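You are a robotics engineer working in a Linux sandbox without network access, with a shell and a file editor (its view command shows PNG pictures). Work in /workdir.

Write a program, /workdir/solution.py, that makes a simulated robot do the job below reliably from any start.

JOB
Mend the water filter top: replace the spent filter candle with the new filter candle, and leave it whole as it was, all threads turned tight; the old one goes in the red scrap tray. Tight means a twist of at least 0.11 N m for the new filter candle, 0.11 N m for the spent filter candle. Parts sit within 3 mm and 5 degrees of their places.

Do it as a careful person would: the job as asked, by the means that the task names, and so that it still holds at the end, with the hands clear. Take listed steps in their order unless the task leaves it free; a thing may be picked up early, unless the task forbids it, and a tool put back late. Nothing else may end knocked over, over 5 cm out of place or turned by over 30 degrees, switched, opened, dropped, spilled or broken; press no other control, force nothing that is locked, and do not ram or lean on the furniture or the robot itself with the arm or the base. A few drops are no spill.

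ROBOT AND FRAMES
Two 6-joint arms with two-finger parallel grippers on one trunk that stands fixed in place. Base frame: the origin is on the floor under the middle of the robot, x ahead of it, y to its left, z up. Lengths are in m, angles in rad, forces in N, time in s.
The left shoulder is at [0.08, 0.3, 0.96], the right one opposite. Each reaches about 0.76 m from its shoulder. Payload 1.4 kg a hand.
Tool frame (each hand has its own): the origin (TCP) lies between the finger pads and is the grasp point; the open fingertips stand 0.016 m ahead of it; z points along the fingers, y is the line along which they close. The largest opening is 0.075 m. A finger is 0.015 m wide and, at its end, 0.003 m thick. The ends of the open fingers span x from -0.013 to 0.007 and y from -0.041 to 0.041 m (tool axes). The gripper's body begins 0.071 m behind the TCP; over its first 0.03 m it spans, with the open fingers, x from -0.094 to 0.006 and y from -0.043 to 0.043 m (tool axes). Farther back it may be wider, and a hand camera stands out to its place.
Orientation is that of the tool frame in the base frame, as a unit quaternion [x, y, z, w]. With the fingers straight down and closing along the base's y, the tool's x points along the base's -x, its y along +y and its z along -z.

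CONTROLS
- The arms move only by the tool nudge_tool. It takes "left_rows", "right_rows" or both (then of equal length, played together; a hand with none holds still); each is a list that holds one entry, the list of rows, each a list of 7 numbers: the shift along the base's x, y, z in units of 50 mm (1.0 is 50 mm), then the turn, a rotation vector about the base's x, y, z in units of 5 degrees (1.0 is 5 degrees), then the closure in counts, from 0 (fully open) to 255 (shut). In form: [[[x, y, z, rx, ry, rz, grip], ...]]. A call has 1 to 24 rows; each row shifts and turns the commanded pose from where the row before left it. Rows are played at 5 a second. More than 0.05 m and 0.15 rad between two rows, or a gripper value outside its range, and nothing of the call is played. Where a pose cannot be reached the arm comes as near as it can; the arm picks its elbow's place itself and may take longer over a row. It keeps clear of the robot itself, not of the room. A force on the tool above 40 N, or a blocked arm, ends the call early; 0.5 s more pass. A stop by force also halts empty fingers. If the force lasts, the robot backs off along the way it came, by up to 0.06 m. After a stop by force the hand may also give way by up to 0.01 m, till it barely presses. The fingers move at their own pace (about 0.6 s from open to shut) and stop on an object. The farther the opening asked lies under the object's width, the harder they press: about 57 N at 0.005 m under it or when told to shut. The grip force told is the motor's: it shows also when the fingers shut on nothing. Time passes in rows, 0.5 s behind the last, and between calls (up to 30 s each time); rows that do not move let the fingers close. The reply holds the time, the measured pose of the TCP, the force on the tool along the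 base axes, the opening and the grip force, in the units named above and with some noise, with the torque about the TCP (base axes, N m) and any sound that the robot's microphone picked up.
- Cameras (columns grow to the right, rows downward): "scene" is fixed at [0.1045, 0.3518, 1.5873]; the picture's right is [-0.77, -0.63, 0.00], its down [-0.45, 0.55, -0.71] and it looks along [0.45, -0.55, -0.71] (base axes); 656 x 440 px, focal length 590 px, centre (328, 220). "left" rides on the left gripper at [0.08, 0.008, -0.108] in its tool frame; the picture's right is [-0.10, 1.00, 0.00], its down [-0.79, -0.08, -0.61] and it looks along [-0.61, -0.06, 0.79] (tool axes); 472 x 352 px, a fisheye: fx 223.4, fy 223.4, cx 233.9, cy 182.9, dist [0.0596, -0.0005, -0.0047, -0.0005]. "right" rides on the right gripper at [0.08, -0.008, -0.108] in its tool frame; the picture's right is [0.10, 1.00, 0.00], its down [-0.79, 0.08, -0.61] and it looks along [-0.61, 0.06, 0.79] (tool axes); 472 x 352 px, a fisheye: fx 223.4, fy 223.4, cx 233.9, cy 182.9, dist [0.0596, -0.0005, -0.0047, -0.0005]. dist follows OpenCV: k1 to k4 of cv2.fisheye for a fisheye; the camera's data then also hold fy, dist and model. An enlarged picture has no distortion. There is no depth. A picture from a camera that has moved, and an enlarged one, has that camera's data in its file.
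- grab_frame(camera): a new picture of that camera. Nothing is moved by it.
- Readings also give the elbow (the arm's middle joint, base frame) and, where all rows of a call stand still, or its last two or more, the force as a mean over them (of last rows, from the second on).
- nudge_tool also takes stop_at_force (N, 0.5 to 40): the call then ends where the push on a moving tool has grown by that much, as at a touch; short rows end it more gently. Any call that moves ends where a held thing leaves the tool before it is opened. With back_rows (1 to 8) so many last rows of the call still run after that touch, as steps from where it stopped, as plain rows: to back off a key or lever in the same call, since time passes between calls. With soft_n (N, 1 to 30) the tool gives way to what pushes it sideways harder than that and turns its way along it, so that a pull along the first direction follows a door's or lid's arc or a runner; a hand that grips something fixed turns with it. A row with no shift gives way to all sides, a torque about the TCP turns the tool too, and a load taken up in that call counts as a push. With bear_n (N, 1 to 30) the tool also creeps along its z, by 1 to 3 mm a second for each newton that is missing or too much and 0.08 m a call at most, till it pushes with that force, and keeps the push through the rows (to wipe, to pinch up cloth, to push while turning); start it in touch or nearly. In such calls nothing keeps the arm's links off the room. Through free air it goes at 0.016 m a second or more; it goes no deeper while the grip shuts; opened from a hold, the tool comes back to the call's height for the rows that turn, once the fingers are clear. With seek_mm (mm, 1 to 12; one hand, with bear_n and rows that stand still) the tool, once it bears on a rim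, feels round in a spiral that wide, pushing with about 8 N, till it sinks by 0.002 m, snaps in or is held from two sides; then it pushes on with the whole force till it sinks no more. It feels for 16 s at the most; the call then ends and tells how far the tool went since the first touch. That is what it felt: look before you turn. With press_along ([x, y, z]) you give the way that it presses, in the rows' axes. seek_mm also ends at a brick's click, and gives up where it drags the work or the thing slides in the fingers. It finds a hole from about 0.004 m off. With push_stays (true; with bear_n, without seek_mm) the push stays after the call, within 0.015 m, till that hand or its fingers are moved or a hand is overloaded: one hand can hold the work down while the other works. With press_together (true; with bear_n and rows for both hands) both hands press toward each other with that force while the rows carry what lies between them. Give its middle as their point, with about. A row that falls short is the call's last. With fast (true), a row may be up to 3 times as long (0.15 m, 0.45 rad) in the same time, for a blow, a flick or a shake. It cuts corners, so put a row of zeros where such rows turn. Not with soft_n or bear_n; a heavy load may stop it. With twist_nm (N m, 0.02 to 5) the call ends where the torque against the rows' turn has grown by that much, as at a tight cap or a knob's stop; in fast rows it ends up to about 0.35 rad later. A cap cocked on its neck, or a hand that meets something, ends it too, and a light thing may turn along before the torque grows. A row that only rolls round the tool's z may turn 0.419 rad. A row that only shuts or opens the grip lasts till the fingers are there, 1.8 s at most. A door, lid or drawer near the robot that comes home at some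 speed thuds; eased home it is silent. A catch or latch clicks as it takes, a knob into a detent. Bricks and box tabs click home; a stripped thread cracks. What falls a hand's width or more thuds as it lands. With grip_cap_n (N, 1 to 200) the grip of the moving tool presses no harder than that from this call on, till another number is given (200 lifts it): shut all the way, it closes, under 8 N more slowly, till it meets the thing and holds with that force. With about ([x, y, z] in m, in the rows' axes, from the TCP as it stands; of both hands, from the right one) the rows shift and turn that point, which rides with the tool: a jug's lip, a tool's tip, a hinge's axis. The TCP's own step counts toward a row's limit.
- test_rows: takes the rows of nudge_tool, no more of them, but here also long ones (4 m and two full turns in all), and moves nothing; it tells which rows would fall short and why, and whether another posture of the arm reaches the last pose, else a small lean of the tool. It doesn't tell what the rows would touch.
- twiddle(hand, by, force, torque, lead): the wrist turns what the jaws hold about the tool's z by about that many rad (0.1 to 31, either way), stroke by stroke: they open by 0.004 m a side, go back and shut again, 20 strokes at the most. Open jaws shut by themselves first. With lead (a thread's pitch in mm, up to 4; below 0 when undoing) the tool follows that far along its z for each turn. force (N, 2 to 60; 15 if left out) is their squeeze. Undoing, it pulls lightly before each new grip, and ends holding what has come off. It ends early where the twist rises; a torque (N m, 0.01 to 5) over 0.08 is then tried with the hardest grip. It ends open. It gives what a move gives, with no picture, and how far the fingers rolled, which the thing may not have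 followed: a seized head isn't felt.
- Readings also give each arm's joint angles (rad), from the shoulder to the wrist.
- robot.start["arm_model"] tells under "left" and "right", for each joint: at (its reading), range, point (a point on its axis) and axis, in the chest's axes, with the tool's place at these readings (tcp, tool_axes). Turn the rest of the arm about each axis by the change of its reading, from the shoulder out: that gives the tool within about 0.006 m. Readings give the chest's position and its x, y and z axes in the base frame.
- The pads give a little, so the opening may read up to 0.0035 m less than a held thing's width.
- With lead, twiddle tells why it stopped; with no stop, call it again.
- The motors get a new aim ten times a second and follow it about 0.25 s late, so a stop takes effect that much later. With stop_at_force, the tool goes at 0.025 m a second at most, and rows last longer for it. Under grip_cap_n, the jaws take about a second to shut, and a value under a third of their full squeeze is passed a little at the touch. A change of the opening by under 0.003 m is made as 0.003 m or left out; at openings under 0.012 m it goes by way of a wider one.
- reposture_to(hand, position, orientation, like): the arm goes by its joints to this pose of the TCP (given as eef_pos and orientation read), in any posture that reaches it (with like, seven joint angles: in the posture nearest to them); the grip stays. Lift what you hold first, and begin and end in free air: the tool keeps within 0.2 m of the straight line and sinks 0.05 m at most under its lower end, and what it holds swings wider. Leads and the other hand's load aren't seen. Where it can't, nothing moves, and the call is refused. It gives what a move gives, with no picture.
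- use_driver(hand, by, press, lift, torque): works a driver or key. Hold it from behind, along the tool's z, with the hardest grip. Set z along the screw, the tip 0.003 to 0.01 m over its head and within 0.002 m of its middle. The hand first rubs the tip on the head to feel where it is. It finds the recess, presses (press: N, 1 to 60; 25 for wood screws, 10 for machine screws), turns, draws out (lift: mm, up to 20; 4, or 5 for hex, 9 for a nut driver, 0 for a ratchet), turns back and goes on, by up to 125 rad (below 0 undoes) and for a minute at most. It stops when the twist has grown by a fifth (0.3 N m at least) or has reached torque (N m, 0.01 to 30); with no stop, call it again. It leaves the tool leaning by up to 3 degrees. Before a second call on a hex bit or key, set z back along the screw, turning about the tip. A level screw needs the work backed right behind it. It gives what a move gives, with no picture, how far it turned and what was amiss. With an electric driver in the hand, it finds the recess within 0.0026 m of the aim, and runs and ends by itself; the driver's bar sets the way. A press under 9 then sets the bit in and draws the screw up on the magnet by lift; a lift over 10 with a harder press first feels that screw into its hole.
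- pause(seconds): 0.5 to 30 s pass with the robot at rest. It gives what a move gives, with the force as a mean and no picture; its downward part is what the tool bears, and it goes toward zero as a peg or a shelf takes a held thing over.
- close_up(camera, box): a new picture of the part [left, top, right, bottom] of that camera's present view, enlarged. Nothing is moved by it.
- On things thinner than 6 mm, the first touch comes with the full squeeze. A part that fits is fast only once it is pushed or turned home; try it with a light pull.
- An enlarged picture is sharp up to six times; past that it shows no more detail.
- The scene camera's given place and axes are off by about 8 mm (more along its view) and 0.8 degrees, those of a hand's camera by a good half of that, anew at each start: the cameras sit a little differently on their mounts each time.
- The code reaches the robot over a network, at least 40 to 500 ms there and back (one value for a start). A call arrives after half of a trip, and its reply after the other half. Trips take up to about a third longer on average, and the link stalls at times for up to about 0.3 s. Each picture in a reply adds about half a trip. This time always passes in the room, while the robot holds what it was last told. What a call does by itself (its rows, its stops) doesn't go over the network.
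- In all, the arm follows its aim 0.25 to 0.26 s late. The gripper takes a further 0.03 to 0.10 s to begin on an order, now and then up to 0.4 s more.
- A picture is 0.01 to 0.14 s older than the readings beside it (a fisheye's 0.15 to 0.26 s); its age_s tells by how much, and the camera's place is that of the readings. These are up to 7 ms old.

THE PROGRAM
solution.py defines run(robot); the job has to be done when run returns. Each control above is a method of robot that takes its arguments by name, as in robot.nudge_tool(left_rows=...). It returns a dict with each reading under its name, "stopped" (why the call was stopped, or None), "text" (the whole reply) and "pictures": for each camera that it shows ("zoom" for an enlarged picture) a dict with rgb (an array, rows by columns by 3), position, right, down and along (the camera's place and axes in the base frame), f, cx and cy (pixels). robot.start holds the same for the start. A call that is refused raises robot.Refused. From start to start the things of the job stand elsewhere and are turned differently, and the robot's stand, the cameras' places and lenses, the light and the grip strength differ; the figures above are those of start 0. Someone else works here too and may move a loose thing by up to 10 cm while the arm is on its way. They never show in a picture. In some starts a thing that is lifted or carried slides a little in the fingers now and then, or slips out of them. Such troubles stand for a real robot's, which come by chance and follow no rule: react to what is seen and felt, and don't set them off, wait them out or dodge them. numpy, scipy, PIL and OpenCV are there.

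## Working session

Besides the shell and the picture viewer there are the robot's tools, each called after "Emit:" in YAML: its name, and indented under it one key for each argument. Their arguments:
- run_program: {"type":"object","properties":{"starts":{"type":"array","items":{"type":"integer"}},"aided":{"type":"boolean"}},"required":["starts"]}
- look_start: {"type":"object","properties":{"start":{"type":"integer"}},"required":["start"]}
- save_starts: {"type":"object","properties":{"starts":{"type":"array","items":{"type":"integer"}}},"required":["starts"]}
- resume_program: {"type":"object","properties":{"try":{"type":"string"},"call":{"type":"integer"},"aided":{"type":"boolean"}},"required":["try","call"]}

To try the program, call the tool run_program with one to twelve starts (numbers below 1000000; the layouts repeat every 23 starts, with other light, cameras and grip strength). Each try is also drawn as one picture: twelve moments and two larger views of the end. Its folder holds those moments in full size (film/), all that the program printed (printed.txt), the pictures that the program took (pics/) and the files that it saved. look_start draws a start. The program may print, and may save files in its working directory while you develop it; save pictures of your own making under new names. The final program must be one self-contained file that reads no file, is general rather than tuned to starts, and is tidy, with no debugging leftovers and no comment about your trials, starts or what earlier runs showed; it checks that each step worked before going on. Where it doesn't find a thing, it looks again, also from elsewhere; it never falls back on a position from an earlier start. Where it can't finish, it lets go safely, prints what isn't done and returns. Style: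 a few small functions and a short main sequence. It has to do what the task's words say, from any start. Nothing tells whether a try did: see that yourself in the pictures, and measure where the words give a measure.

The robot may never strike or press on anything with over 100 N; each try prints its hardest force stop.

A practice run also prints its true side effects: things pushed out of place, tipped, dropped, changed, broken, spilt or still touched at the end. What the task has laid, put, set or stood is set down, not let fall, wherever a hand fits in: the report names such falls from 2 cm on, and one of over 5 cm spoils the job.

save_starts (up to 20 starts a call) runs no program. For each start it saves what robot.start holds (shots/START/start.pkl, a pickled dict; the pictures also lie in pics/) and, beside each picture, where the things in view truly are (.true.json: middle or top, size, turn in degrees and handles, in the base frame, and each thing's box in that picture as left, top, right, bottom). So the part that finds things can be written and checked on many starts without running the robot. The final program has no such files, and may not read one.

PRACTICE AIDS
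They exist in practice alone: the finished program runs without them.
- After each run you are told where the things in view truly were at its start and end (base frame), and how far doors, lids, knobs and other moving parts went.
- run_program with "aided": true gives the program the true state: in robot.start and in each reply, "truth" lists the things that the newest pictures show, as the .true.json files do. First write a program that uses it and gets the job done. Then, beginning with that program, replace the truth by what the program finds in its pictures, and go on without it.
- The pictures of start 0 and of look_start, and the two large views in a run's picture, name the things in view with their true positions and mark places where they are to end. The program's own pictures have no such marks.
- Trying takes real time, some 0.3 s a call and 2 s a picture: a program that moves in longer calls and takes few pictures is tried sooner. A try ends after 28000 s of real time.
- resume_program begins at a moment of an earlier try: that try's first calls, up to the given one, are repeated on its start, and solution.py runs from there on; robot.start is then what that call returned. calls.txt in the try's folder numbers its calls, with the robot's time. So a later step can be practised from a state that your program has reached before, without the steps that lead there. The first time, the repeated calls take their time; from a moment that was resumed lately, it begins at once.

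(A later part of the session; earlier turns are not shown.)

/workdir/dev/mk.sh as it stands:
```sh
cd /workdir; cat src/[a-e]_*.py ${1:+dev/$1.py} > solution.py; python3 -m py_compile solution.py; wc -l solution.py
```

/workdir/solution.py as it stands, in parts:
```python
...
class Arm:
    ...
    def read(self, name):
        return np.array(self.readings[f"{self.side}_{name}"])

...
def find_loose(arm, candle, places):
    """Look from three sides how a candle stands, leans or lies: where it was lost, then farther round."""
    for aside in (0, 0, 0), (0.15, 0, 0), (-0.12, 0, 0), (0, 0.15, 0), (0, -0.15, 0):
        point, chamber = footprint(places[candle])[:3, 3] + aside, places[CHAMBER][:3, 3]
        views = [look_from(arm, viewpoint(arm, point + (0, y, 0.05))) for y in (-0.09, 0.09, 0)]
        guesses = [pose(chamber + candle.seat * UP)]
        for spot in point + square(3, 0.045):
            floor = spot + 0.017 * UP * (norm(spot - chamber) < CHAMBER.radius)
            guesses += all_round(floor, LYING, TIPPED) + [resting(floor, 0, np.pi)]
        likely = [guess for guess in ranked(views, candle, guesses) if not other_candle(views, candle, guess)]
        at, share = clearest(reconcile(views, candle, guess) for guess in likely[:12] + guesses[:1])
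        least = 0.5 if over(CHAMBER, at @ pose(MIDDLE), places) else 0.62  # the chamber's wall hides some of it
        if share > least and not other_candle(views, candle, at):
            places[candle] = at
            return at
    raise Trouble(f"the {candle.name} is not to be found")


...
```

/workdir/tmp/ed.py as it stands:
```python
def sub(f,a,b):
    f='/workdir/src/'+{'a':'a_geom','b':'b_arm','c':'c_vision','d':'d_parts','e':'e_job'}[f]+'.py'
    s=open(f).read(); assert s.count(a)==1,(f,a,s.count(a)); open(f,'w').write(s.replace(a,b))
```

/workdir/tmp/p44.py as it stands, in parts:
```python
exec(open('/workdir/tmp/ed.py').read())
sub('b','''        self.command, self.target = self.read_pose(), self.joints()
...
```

```bash
cd /workdir && ls runs/035_start429 && tail -30 runs/035_start429/printed.txt && ls runs/035_start429/pics | wc -l && ls runs/035_start429/pics | grep png | tail -90 | head -30; cat dev/mg.py; cat dev/lib.py; cat dev/rec2.py
```

```text
calls.txt
dev.txt
extra.pkl
film
film.png
log.pkl
pics
printed.txt
solution.py
mode right
fell T[ -44. -221.   44.] y152 t21
injected slip
the new candle is not to be found
the new candle is not to be found
the new candle is not to be found
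the new candle is not to be found
Stopped: the new candle is not to be found. Not done: fit the new candle; screw it tight; put back the cage; put back the dish; put back the lid
calls 498 pictures 99 time 1319.4 real 3512
204
048_right.png
058_right.png
067_right.png
072_right.png
078_right.png
086_right.png
094_right.png
099_right.png
105_right.png
112_right.png
120_right.png
125_right.png
129_right.png
202_right.png
208_right.png
212_right.png
221_right.png
225_right.png
229_left.png
231_left.png
236_left.png
240_left.png
245_left.png
249_left.png
253_left.png
257_left.png
262_left.png
269_left.png
276_right.png
279_right.png
# montage: mg.py RUNDIR COLS WIDTH from to
import sys,glob
from PIL import Image,ImageDraw
d,cols,w,a,b=sys.argv[1],*map(int,sys.argv[2:6])
k=lambda f:int(f.split('/')[-1].split('_')[0])
fs=[f for f in sorted(glob.glob(f'/workdir/runs/{d}/pics/*.png'),key=k) if a<=k(f)<=b and 'scene' not in f]
h=w*352//472
W=Image.new('RGB',(w*cols,h*((len(fs)+cols-1)//cols)))
for i,f in enumerate(fs):
    im=Image.open(f).resize((w,h)); ImageDraw.Draw(im).text((2,2),f.split('/')[-1][:-4],fill='yellow'); W.paste(im,(w*(i%cols),h*(i//cols)))
W.save(sys.argv[6] if len(sys.argv)>6 else '/workdir/tmp/a.png')
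import sys,pickle,glob,json,time
for f in sorted(glob.glob('/workdir/src/[a-d]_*.py')): exec(compile(open(f).read(),f,'exec'))
sys.path.insert(0,'/workdir/dev'); from cam import grid
np.set_printoptions(precision=4,suppress=True,linewidth=200)
class Pin(View):
    def __init__(s,p,camera):
        View.__init__(s,dict(p,dist=[0,0,0,0]),camera); s.lens=np.tan; s.usable[2:-2,2:-2]=1
class FakeArm:
    def __init__(s,m,g): s.mount=m; s.gap=lambda:g
def frame(p): T=np.eye(4); T[:3,:3]=np.transpose([p['right'],p['down'],p['along']]); T[:3,3]=p['position']; return T
def views(run):
    log=pickle.load(open(run+'/log.pkl','rb')); ex=pickle.load(open(run+'/extra.pkl','rb')); out={}; last={}
    for i,tag,side,C,m,g in ex['views']:
        p=list(log[i][2]['pictures'].values())[0]
        if side.startswith('zoom'):
            s=side[4:]; st=log[0][2] if 'left' in log[0][2]['pictures'] else pickle.load(open('/workdir/shots/'+run.split('start')[1]+'/start.pkl','rb')); full=st['pictures'][s]
            rd={}
            for e in log[:i]: rd.update(e[2])
            def rp(r): return pose(r[s+'_eef_pos'],Rotation.from_quat(r[s+'_orientation']).as_rotvec())
            told=rp(rd)@inv(rp(st))@frame(full)
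            v=Pin(p,C@inv(told)@frame(p) if told is not None else C)
        else: v=hide_hand(View(p,C),FakeArm(m,g))
        v.tag=f'{i} {tag} {side}'; v.mount=m; out[i]=v
    return out
def show(v,items,scale=2,crop=True,size=472):
    im=cv2.resize(v.rgb,None,fx=scale,fy=scale,interpolation=cv2.INTER_CUBIC); P=[]
    for part,T in items:
        S=inv(v.camera)@T; s=part.outline(inv(S)[:3,3]); px,ac=v.across(apply(S,s[:,:3]),s[:,3:6]@S[:3,:3].T); f,g=v.edges(px,ac,s[:,6:],2)
        ok=g&(norm(f-px)<1); se=v.sees(px)
        for p,o,e in zip(px,ok,se):
            if e: cv2.circle(im,tuple(((p+.5)*scale*16-8).astype(int)),12,(0,255,0) if o else (255,0,255),-1,cv2.LINE_AA,4); P.append(p)
    if crop and P:
        P=np.array(P)*scale; c=(P.min(0)+P.max(0))/2; h=max((P.max(0)-P.min(0)).max()/2+15,40); k=size/(2*h)
        im=cv2.warpAffine(im,np.array([[k,0,size/2-k*c[0]],[0,k,size/2-k*c[1]]]),(size,size),flags=cv2.INTER_LINEAR)
    cv2.putText(im,v.tag,(3,14),0,.5,(255,255,0)); return im


# ---- development recorder
import pickle as _pk, time as _tm, sys as _sys, traceback as _tb
np.set_printoptions(precision=1, suppress=True, linewidth=220)
_NAMES={'lid':'chamber lid','strainer dish':'strainer dish','candle cage':'candle cage','spent candle':'spent filter candle','new candle':'new filter candle','chamber':'filter chamber','scrap tray':'scrap tray'}
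class Rec:
    def __init__(s, robot):
        s._r=robot; s.start=robot.start; s.Refused=robot.Refused; s.log=[('start',{},robot.start,0)]; s.truth={}; s.t0=_tm.time(); s._note(robot.start); s.views=[]; s.fits=[]; s.out=open('dev.txt','w'); s.rd=dict(robot.start); s.snaps=[]
    def _note(s,rep):
        for t in rep.get('truth') or []: s.truth[t['name']]=t
    def __getattr__(s,name):
        def call(**kw):
            rep=getattr(s._r,name)(**kw); s._note(rep); s.rd.update(rep); s.log.append((name,kw,rep,_tm.time()-s.t0))
            snd=[l for l in rep.get('text','').split('\n') if 'sound' in l or 'heard' in l or 'microphone' in l]
            if rep.get('stopped') or snd: s.say('!!',rep.get('stopped'),snd)
            return rep
        return call
    def say(s,*a):
        st=[f.name for f in _tb.extract_stack()[:-1] if f.name in _TASKS]
        print(len(s.log)-1,'%.0f'%s.rd['time_s'],'.'.join(st),*a,file=s.out,flush=True)
    def true(s,thing):
        t=s.truth.get(_NAMES.get(thing.name)); b=s.truth.get('filter work board')
        if not t or not b or 'centre' not in t: return ''
        return 'T%s y%d t%d'%((np.array(t['centre'])-b['centre']+[0,0,.001])*1000,t['yaw'],t['tilt'])
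_TASKS=[k for k,v in list(globals().items()) if callable(v) and getattr(v,'__module__','')==__name__ and k not in('attempt','run','look_from','search','refine','fit','Rec')]
_run=run
def run(robot):
    rec=Rec(robot); G=globals(); state={'depth':0}
    def wrap(name,after,owner=None):
        old=getattr(owner,name) if owner else G[name]
        def new(*a,**k):
            state['depth']+=name=='search'
            try: r=old(*a,**k)
            finally: state['depth']-=name=='search'
            after(r,*a,**k); return r
        new.__name__=name
        setattr(owner,name,new) if owner else G.__setitem__(name,new)
    def looked(v,arm,**k):
        v.index=len(rec.log)-1; rec.views.append((v.index,'.'.join(f.name for f in _tb.extract_stack() if f.name in _TASKS),arm.side,v.camera,arm.mount,arm.gap()))
    def fitted(r,view,thing,guess,*a,**k):
        if state['depth']: return
        T,s=r; rec.fits.append((view.index,thing.name,T,s,guess if isinstance(guess,np.ndarray) else guess[0],np.packbits(view.usable),dict(rec.truth.get(_NAMES.get(thing.name)) or {})))
        c=apply(T,thing.height/2*UP)*1000; z=T[:3,2]
        rec.say('SEE',thing.name[:7],'%.2f'%s,c,'tilt',z[:2]/DEG if z[2]>.9 else 'az%.0f el%.0f'%(np.arctan2(z[1],z[0])/DEG,np.arcsin(z[2])/DEG),rec.true(thing),rec.true(CHAMBER) if thing not in(CHAMBER,TRAY) and abs(c[1]+200)<60 else '')
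    def st(a): return 'at',a.where()[:3,3]*1000,'miss',step(a.where(),a.placed(a.target))[:3]*1000,'e',(a.target-a.joints())/DEG,'F',a.read('contact_force'),'Tz',a.read('torque')[2],'g%.1f'%(a.gap()*1000)
    wrap('look',looked,Arm); wrap('refine',fitted); wrap('search',fitted)
    def pushed(r,a,*g,**k):
        if _sys._getframe(2).f_code.co_name not in('move','relax'): rec.say('PUSH',k.get('press',''),*st(a))
    wrap('push',pushed,Arm)
    def moved(r,a,*g,**k):
        m=step(a.where(),g[-1])
        if norm(m[:3])>max(min(k.get('within',1),.012),.002) or norm(m[3:])>3*DEG: rec.say('MOVE short',m[:3]*1000,m[3:]/DEG,'room %.2f'%a.room(g[-1]),*st(a))
    wrap('move',moved,Arm)
    wrap('close_on',lambda r,a,p,at,g: rec.say('GRIP',*st(a),'off',step(g,a.hold)[:3]*1000))
    wrap('calibrate_joints',lambda r,a,v: rec.say(a.side,r,a.errors[:6]/DEG,a.errors[6:]*1000))
    wrap('calibrate_mount',lambda r,a,v: rec.say(a.side,r,a.mount[:3,3]*1000))
    wrap('relax',lambda r,a: rec.say('RELAX',a.where()[:3,3]*1000,rec.true(a.load) if a.load else ''),Arm)
    wrap('comes_off',lambda r,a,x: rec.say('OFF',r,*st(a),rec.true(CHAMBER)))
    wrap('insert',lambda r,a,g: rec.say('INS',r,a.carried()[:3,3]*1000,'goal',g[:3,3]*1000,rec.true(a.load),rec.true(CHAMBER),'F',a.read('contact_force')))
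    wrap('back_off',lambda r,a,p: rec.say('BACK',a.side,_sys.exc_info()[1]))
    try: _run(rec)
    finally:
        print('calls',len(rec.log),'pictures',len(rec.views),'time',rec.rd['time_s'],'real %.0f'%(_tm.time()-rec.t0))
        _pk.dump(rec.log,open('log.pkl','wb')); _pk.dump({'views':rec.views,'fits':rec.fits},open('extra.pkl','wb'))
```

```bash
cd /workdir && ls runs/035_start429/pics | grep png | tr '\n' ' '; grep -n "SEE new" runs/035_start429/dev.txt | tail -5 | cut -c1-200; grep -n "BACK" runs/035_start429/dev.txt | cut -c1-150; python3 dev/mg.py 035_start429 3 472 285 345
```

```text
000_left.png 000_right.png 000_scene.png 005_right.png 007_right.png 012_right.png 017_right.png 022_right.png 027_right.png 032_right.png 037_right.png 042_right.png 048_right.png 058_right.png 067_right.png 072_right.png 078_right.png 086_right.png 094_right.png 099_right.png 105_right.png 112_right.png 120_right.png 125_right.png 129_right.png 202_right.png 208_right.png 212_right.png 221_right.png 225_right.png 229_left.png 231_left.png 236_left.png 240_left.png 245_left.png 249_left.png 253_left.png 257_left.png 262_left.png 269_left.png 276_right.png 279_right.png 297_right.png 301_right.png 306_right.png 311_right.png 315_right.png 319_right.png 324_right.png 328_right.png 332_right.png 337_right.png 341_right.png 345_right.png 350_right.png 354_right.png 358_right.png 364_right.png 368_right.png 372_right.png 377_right.png 381_right.png 385_right.png 390_right.png 394_right.png 398_right.png 403_right.png 407_right.png 411_right.png 416_right.png 420_right.png 424_right.png 430_right.png 434_right.png 438_right.png 443_right.png 447_right.png 451_right.png 456_right.png 460_right.png 464_right.png 468_right.png 472_right.png 477_right.png 481_right.png 485_right.png 489_right.png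 495_right.png 499_right.png 503_right.png 507_right.png 511_right.png 516_right.png 520_right.png 524_right.png 528_right.png 533_right.png 537_right.png 541_right.png 545_right.png 549_right.png 553_right.png 2434:495 1285 start_thread.regain.find_loose.clearest.reconcile SEE new can 0.28 [  -1.1 -206.    48.6] tilt [ 4.7 -8.3] T[ -44. -221.   44.] y152 t21 T[   1. -200.   61.] y-90 t0
2435:495 1285 start_thread.regain.find_loose.clearest.reconcile SEE new can 0.41 [  -0.3 -203.    48.5] tilt [ 6.2 -5.3] T[ -44. -221.   44.] y152 t21 T[   1. -200.   61.] y-90 t0
2436:495 1285 start_thread.regain.find_loose.clearest.reconcile SEE new can 0.20 [   0.1 -202.2   49.2] tilt [ 6.4 -4.9] T[ -44. -221.   44.] y152 t21 T[   1. -200.   61.] y-90 t0
2437:495 1285 start_thread.regain.find_loose.clearest.reconcile SEE new can 0.25 [  -1.3 -203.9   48. ] tilt [ 5.6 -4.9] T[ -44. -221.   44.] y152 t21 T[   1. -200.   61.] y-90 t0
2438:495 1285 start_thread.regain.find_loose.clearest.reconcile SEE new can 0.47 [  -0.1 -202.4   48.4] tilt [ 6.3 -4.9] T[ -44. -221.   44.] y152 t21 T[   1. -200.   61.] y-90 t0
91:251 418  BACK right injected slip
92:251 418  BACK left injected slip
678:312 614  BACK right the new candle is not to be found
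679:312 614  BACK left the new candle is not to be found
1265:373 832  BACK right the new candle is not to be found
1266:373 832  BACK left the new candle is not to be found
1852:434 1058  BACK right the new candle is not to be found
1853:434 1058  BACK left the new candle is not to be found
2439:495 1285  BACK right the new candle is not to be found
2440:495 1285  BACK left the new candle is not to be found
```

View /workdir/tmp/a.png

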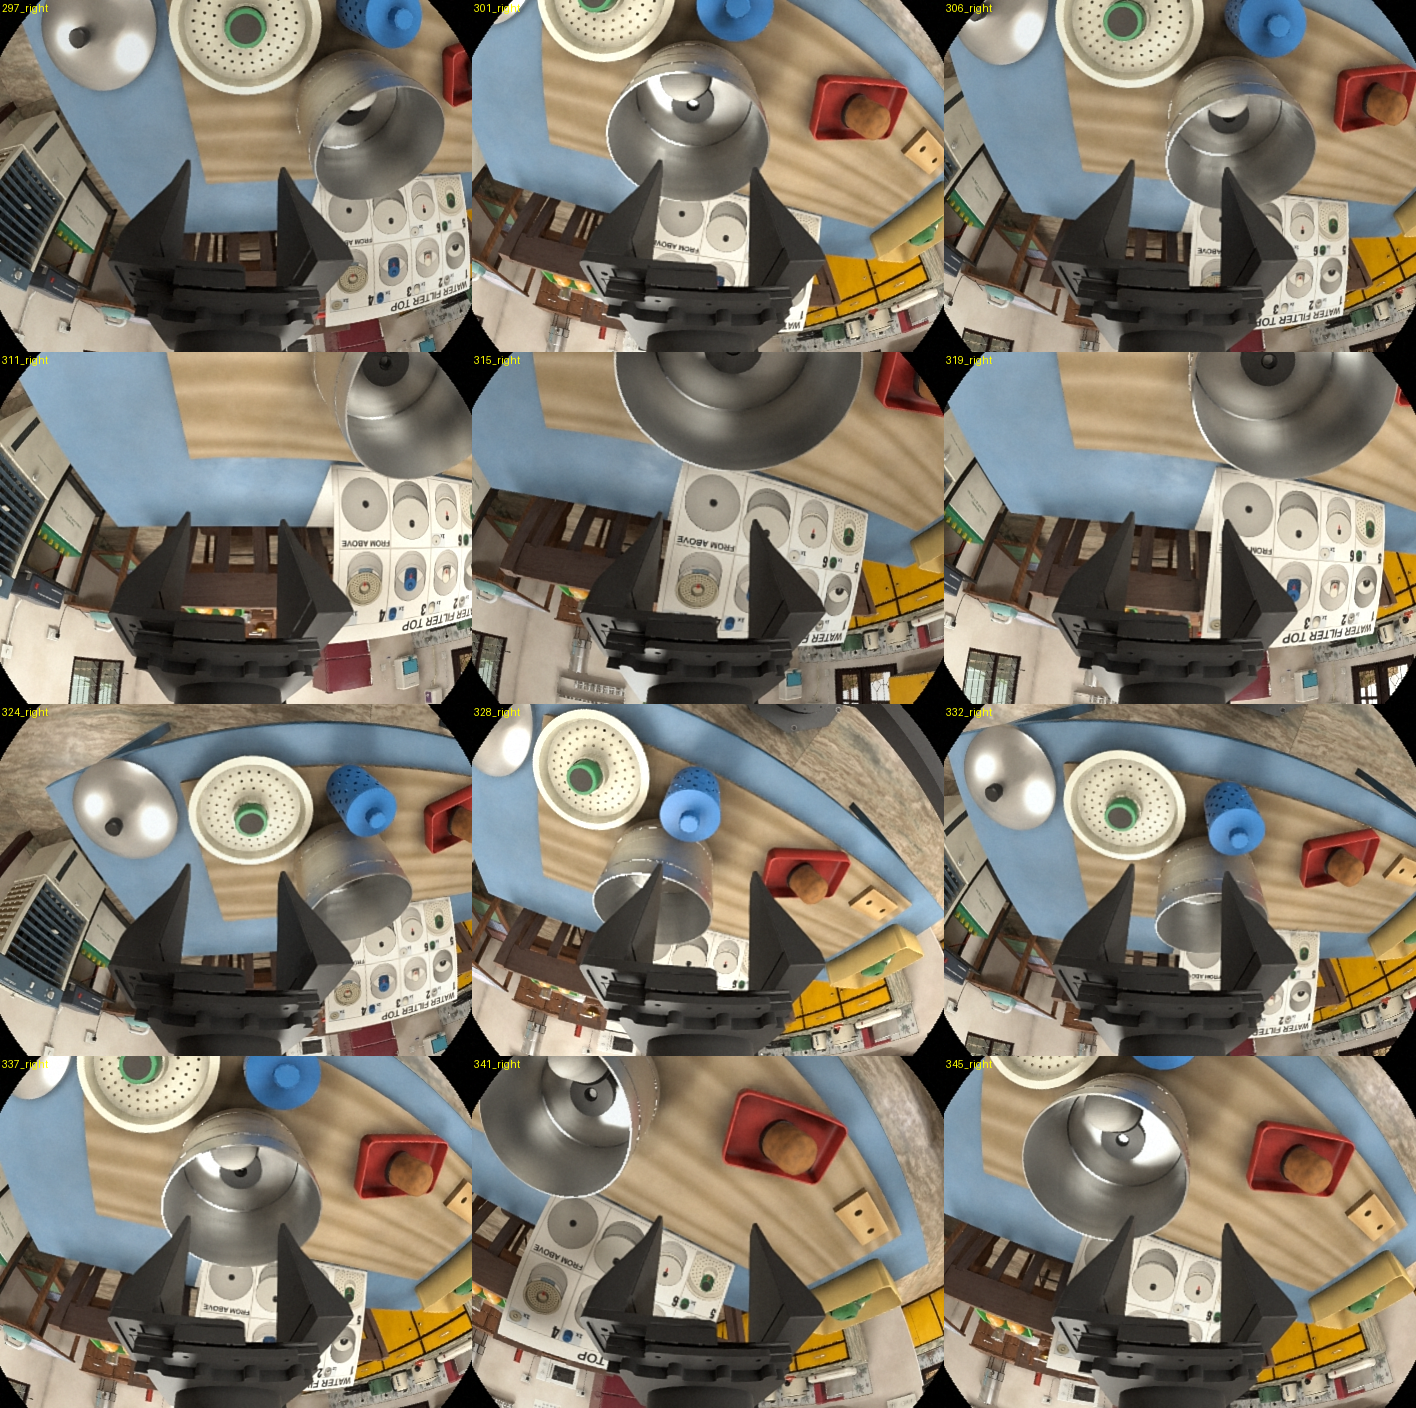

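```bash
cd /workdir && cp -r src src_035 && python3 - <<'E'
exec(open('/workdir/tmp/ed.py').read())
sub('e','for aside in (0, 0, 0), (0.15, 0, 0), (-0.12, 0, 0), (0, 0.15, 0), (0, -0.15, 0):\n        point, chamber','for aside in (0, 0, 0), (0.07, 0, 0), (0.15, 0, 0), (-0.12, 0, 0), (0, 0.15, 0), (0, -0.15, 0):\n        point, chamber')
E
cat dev/inj3.py; cat dev/rec2.py dev/inj3.py > dev/inj.py; bash dev/mk.sh inj; diff <(tail -60 solution.py) <(tail -60 runs/035_start429/solution.py) && echo same injection
```

```text
# ---- injected losses of the new candle on its way
_run2=run
def run(robot):
    G=globals(); rng=np.random.default_rng(int(abs(sum(robot.start['left_eef_pos'])+sum(robot.start['right_eef_pos']))*1e4))
    mode=rng.choice(_MODES); ofetch=G['fetch']; ofind=G['find']; olet=G['let_go']; print('mode',mode); S={'done':False,'arms':{}}
    class Done(BaseException): pass
    for k in('unscrew','scrap')*bool(mode=='swing'): G[k]=lambda *a:None
    ocal=G['calibrate']
    def cal(arm,places,other): S['arms']={arm.side:arm,other.side:other}; S['places']=places; return ocal(arm,places,other)
    G['calibrate']=cal
    def lose(a,goals,lo,hi):
        aims=a.aims(goals,1.2,0); k=int(rng.integers(lo,min(len(aims)-1,hi))); a.robot.say('INJECT',k,len(aims)); S['done']=True
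        rows=a.rows(aims[:k+3])
        for r in rows[k:]: r[6]=55.
        a.call('nudge_tool',**{a.side+'_rows':[rows]}); a.command,a.target=aims[:k+3][-1],a.joints(); a.grip=55.
        a.call('pause',seconds=1); a.robot.say('FELL',a.robot.true(FRESH)); print('fell',a.robot.true(FRESH)); a.gap=lambda:0.0; ob=G['back_off']
        def bo(arm,places):
            ob(arm,places)
            if arm is a: del a.gap; G['back_off']=ob
        G['back_off']=bo
        raise Trouble('injected slip')
    def f2(arm,thing,guesses,*r):
        if thing is CHAMBER and arm.load is FRESH: raise Done
        return ofind(arm,thing,guesses,*r)
    G['find']=f2
    def let(a,*r):
        olet(a,*r); R=S['arms']['right']
        if a.side=='left' and R.load is FRESH:
            if S['done']: raise Done
            a.move(*a.swing(a.home()))
            lose(R,R.swing(viewpoint(R,S['places'][CHAMBER][:3,3]+CHAMBER.height*UP)),0,8)
    G['let_go']=let
    def fetch2(a,places):
        G['fetch']=ofetch; ofetch(a,places)
        if mode=='swing': lose(a,a.swing(pose(a.errors[6:])@MEETING@a.hold),7,20)
    G['fetch']=fetch2
    try: _run2(robot)
    except Done: print('recovered')
_MODES=['swing','swing','right']
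1410 solution.py
same injection
```

Emit:
run_program:
  starts: [429]
  aided: true

```text
start 429: the program ran to its end; ended at 644 s after 321 calls; force stops 0; side effects: none; picture: runs/036_start429/film.png
truly, at the start (base frame, m): chamber lid middle [0.497, -0.21, 0.889], turned -90.0 degrees; new filter candle middle [0.464, 0.258, 0.774], turned -17.0 degrees; red scrap tray top [0.4, 0.022, 0.751], turned 27.0 degrees; scrap tray middle [0.4, 0.022, 0.762], turned -63.0 degrees
truly, at the end (base frame, m): candle cage middle [0.36, -0.212, 0.794], turned -84.0 degrees; strainer dish middle [0.386, -0.359, 0.757], turned -112.0 degrees; carbon cartridge middle [0.386, -0.359, 0.766], turned -113.0 degrees; chamber lid middle [0.359, -0.559, 0.76], turned -143.0 degrees; new filter candle middle [0.497, -0.156, 0.784], turned -94.0 degrees; spent filter candle middle [0.401, 0.024, 0.785], turned -61.0 degrees; red scrap tray top [0.401, 0.023, 0.751], turned 27.0 degrees; filter chamber middle [0.497, -0.206, 0.808], turned -90.0 degrees; scrap tray middle [0.401, 0.023, 0.762], turned -63.0 degrees; filter work board middle [0.497, -0.01, 0.748], turned -90.0 degrees
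mode right
fell T[   0. -146.   37.] y-94 t95
injected slip
the new candle lies out of reach
the new candle lies out of reach
the new candle lies out of reach
the new candle lies out of reach
Stopped: the new candle lies out of reach. Not done: fit the new candle; screw it tight; put back the cage; put back the dish; put back the lid
calls 322 pictures 55 time 643.8 real 1519
```

```bash
cd /workdir; grep -n "BACK\|FELL\|find.search\|MOVE" runs/036_start429/dev.txt | tail -22 | cut -c1-220; grep -n "reconcile" runs/036_start429/dev.txt | sort -k7 -n -r | head -3 | cut -c1-220; grep -h "right True" runs/036_start429/dev.txt | tail -1; ls runs/036_start429/pics | grep png | tail -16 | tr '\n' ' '; python3 dev/mg.py 036_start429 3 472 290 312; cat dev/ma.sh; sed -n 1,40p dev/mock.py
```

```text
21:67 104 lift_out.set_aside.hover.travel MOVE short [ 1.9 -0.6  3.1] [ 0.  -0.6 -0.1] room 0.55 at [-117.3 -348.5   44.4] miss [ 1.9 -0.6  3.1] e [-0.  -0.5 -0.1  0.2 -0.1  0.1] F [-2.1 -0.2 -0.7] Tz -0.01 g51.8
31:88 135 lift_out.set_aside.hover.travel MOVE short [ 0.4 -0.5  3.4] [ 0.1 -0.7  0.5] room 0.60 at [-146.  -201.2  118.7] miss [ 0.4 -0.5  3.4] e [-0.1 -1.   0.3 -0.1 -0.2 -0.6] F [-0.7 -0.4  0.6] Tz -0.02 g20.4
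62:163 284 unscrew.comes_off MOVE short [ 2.  -0.   4.7] [ 0.1 -0.2  0. ] room 0.35 at [  -2.1 -199.8  116.3] miss [ 2.  -0.   4.7] e [-0.1  0.  -1.   0.8 -0.1 -0.1] F [-0.4  0.4 -1.8] Tz 0.0 g51.6
82:226 384 start_thread.hand_over MOVE short [ 1.9 -1.8  3.6] [-0.5 -0.6 -0.3] room 0.67 at [-74.3  -6.9 213.1] miss [ 1.9 -1.8  3.6] e [-0.1  0.1 -0.4 -0.5 -0.2  0. ] F [ 0.3  0.2 -1.8] Tz 0.01 g51.2
87:235 396 start_thread.hand_over.pick.travel MOVE short [1.2 2.1 4.1] [ 0.4 -0.6 -0. ] room 0.93 at [-77.2 -42.3 251.4] miss [1.2 2.1 4.1] e [ 0.2 -0.2 -0.3 -0.5  0.   0.3] F [-0.6  1.  -0.2] Tz 0.02 g65.6
92:245 415 start_thread.hand_over FELL T[   0. -146.   37.] y-94 t95
93:247 418  BACK right injected slip
94:247 418  BACK left injected slip
213:265 470  BACK right the new candle lies out of reach
214:265 470  BACK left the new candle lies out of reach
333:283 525  BACK right the new candle lies out of reach
334:283 525  BACK left the new candle lies out of reach
453:301 581  BACK right the new candle lies out of reach
454:301 581  BACK left the new candle lies out of reach
573:319 636  BACK right the new candle lies out of reach
574:319 636  BACK left the new candle lies out of reach
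346:296 545 start_thread.regain.find_loose.clearest.reconcile SEE new can 0.81 [  -2.4 -141.6   37. ] tilt az175 el-1 T[   0. -146.   37.] y-94 t95 T[   0. -196.   61.] y-90 t0
236:278 489 start_thread.regain.find_loose.clearest.reconcile SEE new can 0.81 [  -1.1 -142.2   35.8] tilt az176 el-2 T[   0. -146.   37.] y-94 t95 T[   0. -196.   61.] y-90 t0
352:296 545 start_thread.regain.find_loose.clearest.reconcile SEE new can 0.79 [  -2.1 -141.4   35.8] tilt az175 el-0 T[   0. -146.   37.] y-94 t95 T[   0. -196.   61.] y-90 t0
18 28 calibrate right True [ 0.4  0.3 -0.1  0.6  0.   1.1] [-496.4    7.6 -741.6]
292_right.png 296_right.png 301_right.png 307_right.png 312_right.png 316_right.png 320_right.png 326_right.png 331_right.png 335_right.png 339_right.png 345_right.png 350_right.png 354_right.png 358_right.png 364_right.png cd /workdir; (for i in ${1:-0 2 4 6 8 10}; do python3 dev/mock.py $i 2>&1 | tail -12; done > tmp/m0.txt) & (for i in ${2:-1 3 5 7 9}; do python3 dev/mock.py $i 2>&1 | tail -12; done > tmp/m1.txt); wait; cat tmp/m0.txt tmp/m1.txt | cut -c1-220 | head -${3:-50}
import sys,pickle,json,glob,os
import numpy as np
from scipy.spatial.transform import Rotation
G={'__name__':'sol'}
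for f in sorted(glob.glob('/workdir/src/[a-e]_*.py')): exec(compile(open(f).read(),f,'exec'),G)
globals().update({k:v for k,v in G.items() if k[0]!='_' and k!='run'})
import traceback; np.set_printoptions(suppress=True)
G['FRICTION']=FRICTION*0; G['STIFFNESS']=np.array([1e6]*5+[10])
class Refused(Exception): pass
def hand(gap):
    P=[]
    for s in(1,-1):
        for t in np.linspace(0,1,12):
            for x in np.linspace(.006,-.005-.06*t,5):
                for y in (gap/2,gap/2+.003+.033*t*t): P.append([x,s*y,.016-.087*t])
    P+=[[x,y,z] for x in np.linspace(-.094,.006,10) for y in np.linspace(-.043,.043,7) for z in(-.071,-.1)]
    P+=[[x,y,z] for x in(.02,.04,.06,.08,.1) for y in(-.02,.02) for z in(-.1,-.13)]
    P+=[[-.044+.035*np.cos(a),.035*np.sin(a),z] for a in np.arange(0,6.2,1) for z in(-.13,-.17,-.22)]
    return np.array(P)
def stack(): return '.'.join(f.name for f in traceback.extract_stack() if f.filename.endswith(('e_job.py','d_parts.py')) and f.name not in('run','attempt','<lambda>'))
class Mock:
    Refused=Refused
    def __init__(s,B,tray,new):
        s.start=pickle.load(open('/workdir/shots/0/start.pkl','rb')); s.st={k:v for k,v in s.start.items() if k not in('pictures','arm_model')}; s.B=np.r_[B,.747]
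        s.a={h:Arm(s,h,s.st) for h in('left','right')}
        for a in s.a.values(): a.errors[6:]=-s.B; a.held=None
        s.w={CHAMBER:pose((0,-.2,0)),TRAY:pose((*tray[:2],0),tray[2]*DEG*UP),FRESH:resting(np.r_[new[:2],0],new[2]*DEG) if len(new)<4 else resting(np.r_[new[:2],-.012],new[2]*DEG,new[3]*DEG)}
        for p in(LID,DISH,CAGE,SPENT): s.w[p]=pose((0,-.2,p.seat))
        s.thread={SPENT:1080.}; s.notes={}; s.n=0; s.tm={}; s.t1=0; s.pics=0
    def note(s,k,v):
        k=stack()+' '+k; s.notes[k]=max(s.notes.get(k,0),v)
    def nudge_tool(s,**kw):
        s.n+=1
        for h,a in s.a.items():
            if h+'_rows' not in kw: continue
            rows=kw[h+'_rows'][0]; assert 1<=len(rows)<=24
            for k,r in enumerate(rows):
                d=np.array(r[:6])*np.repeat([.05,np.radians(5)],3)
                if np.linalg.norm(d[:3])>.05 or np.linalg.norm(d[3:])>.15: raise Refused(f'row {k+1}')
                a.command=stepped(a.command,d); before=a.where(); goal=pose(-s.B)@a.command; p=a.held
```

View /workdir/tmp/a.png

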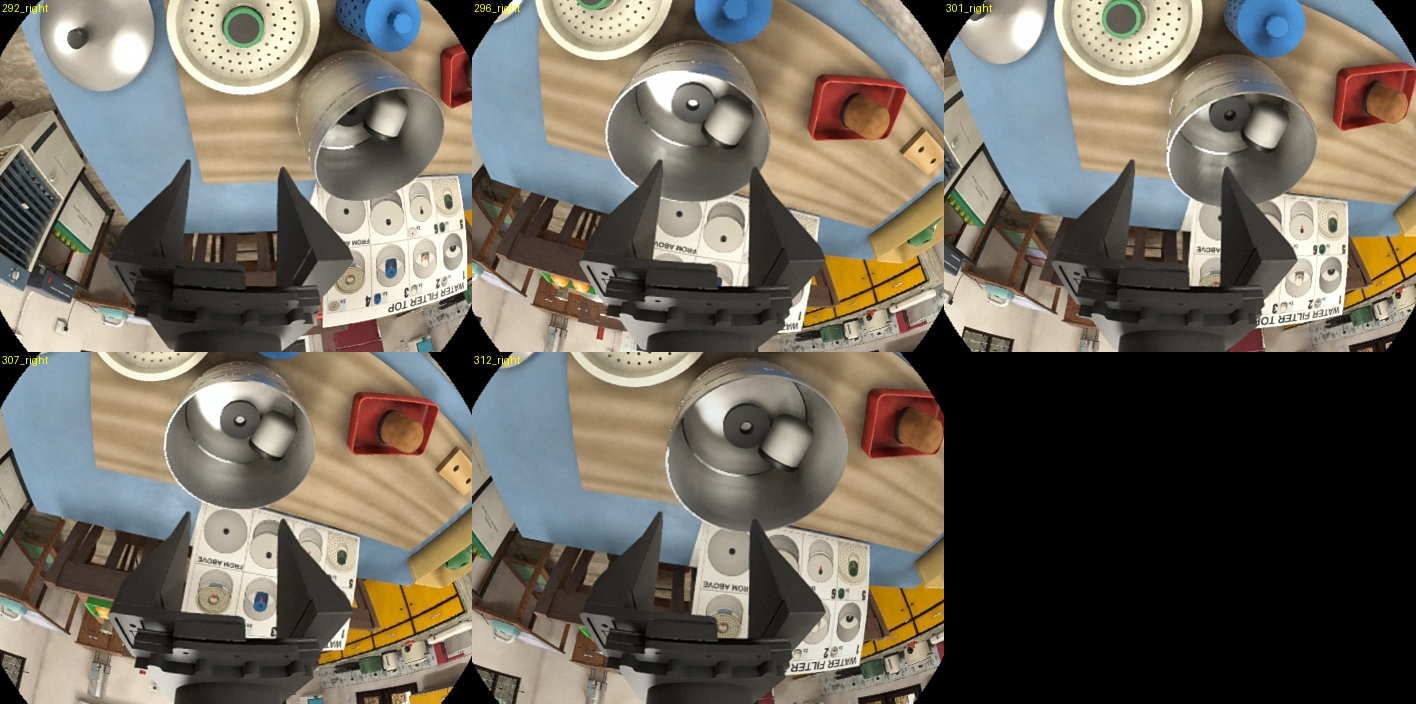

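```bash
cd /workdir && bash dev/mk.sh && awk 'length>120' solution.py; grep -n "truth\|open(\|pickle\|dev\b\|trial\|start 0" solution.py; grep -n "print(" solution.py; python3 - <<'E'
import ast,re,collections
src=open('/workdir/solution.py').read(); t=ast.parse(src)
names=[]
for n in ast.walk(t):
    if isinstance(n,(ast.FunctionDef,ast.ClassDef)): names.append(n.name)
for n in t.body:
    if isinstance(n,ast.Assign):
        for x in ast.walk(n):
            if isinstance(x,ast.Name) and isinstance(x.ctx,ast.Store): names.append(x.id)
    if isinstance(n,(ast.Import,ast.ImportFrom)): names+= [a.asname or a.name for a in n.names]
print('unused:',[n for n in set(names) if len(re.findall(r'\b'+n+r'\b',src))<2])
print('longest:',sorted(((n.end_lineno-n.lineno+1,n.name) for n in ast.walk(t) if isinstance(n,ast.FunctionDef)),reverse=True)[:6])
E
bash dev/ma.sh "0" "7"; cp solution.py tmp/sol_037.py; cp -r src src_037
```

```text
1305 solution.py
69:def footprint(T):
873:    return footprint(at)[:3, 3]
978:        point, chamber = footprint(places[candle])[:3, 3] + aside, places[CHAMBER][:3, 3]
996:        places[CHAMBER] = footprint(find(arm, CHAMBER, [places[CHAMBER]]))
1051:    places[TRAY] = footprint(find(arm, TRAY, [pose((0, 0.05, 0), turn * UP) for turn in np.arange(0, 180, 12) * DEG]))
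1052:    places[CHAMBER] = footprint(find(arm, LID, [pose((0, -BOARD.size[1] / 4, LID.seat))]))
1061:        places[CHAMBER] = footprint(seen)
1065:    middle = footprint(seen) if part in COVERS else places[CHAMBER]
1083:    axis, start, press = footprint(places[SPENT])[:3, 3] + SPENT.seat * UP, 0, 12
1102:    places[TRAY] = footprint(find(arm, TRAY, [places[TRAY]]))
1109:    places[TRAY] = footprint(find(arm, TRAY, [places[TRAY]]))
1122:        spot = footprint(places[FRESH] @ pose(MIDDLE))[:3, 3] if FRESH in places else whitest_spot(arm)
1148:    point, arms = footprint(at)[:3, 3], [right, left]
1174:    places[CHAMBER] = footprint(find(arm, CHAMBER, [places[CHAMBER]]))
1192:    axis, start, torques = footprint(places[FRESH])[:3, 3] + (FRESH.seat + 0.005) * UP, 0, []
1250:        at = footprint(arm.carried())
1261:            print(trouble)
1276:        print(f"The {arm.side} hand is not clear: {trouble}")
1303:        print(f"Stopped: {trouble}. Not done:", "; ".join(name for name, *_ in steps))
unused: ['run']
longest: [(29, 'fit'), (27, 'run'), (23, 'outline'), (22, 'start_thread'), (22, '__init__'), (19, 'find_board')]
== 0 time 694 calls 335 pics 62 {'new c': [-0.0, -200.0, 21.0], 'lid': [5.0, -200.0, 119.0], 'strai': [5.0, -200.0, 107.0], 'candl': [5.0, -200.0, 12.0], 'spent': [-10.0, -25.0, 5.0]}
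{'calibrate': 47, 'survey': 15, 'lift_out': 75, 'unscrew': 136, 'scrap': 22, 'start_thread': 116, 'tighten': 181, 'put_back': 97, 'withdraw': 5}
== 7 time 659 calls 316 pics 56 {'new c': [0.0, -200.0, 21.0], 'lid': [4.0, -199.0, 119.0], 'strai': [4.0, -199.0, 107.0], 'candl': [4.0, -199.0, 12.0], 'spent': [42.0, 39.0, 5.0]}
```

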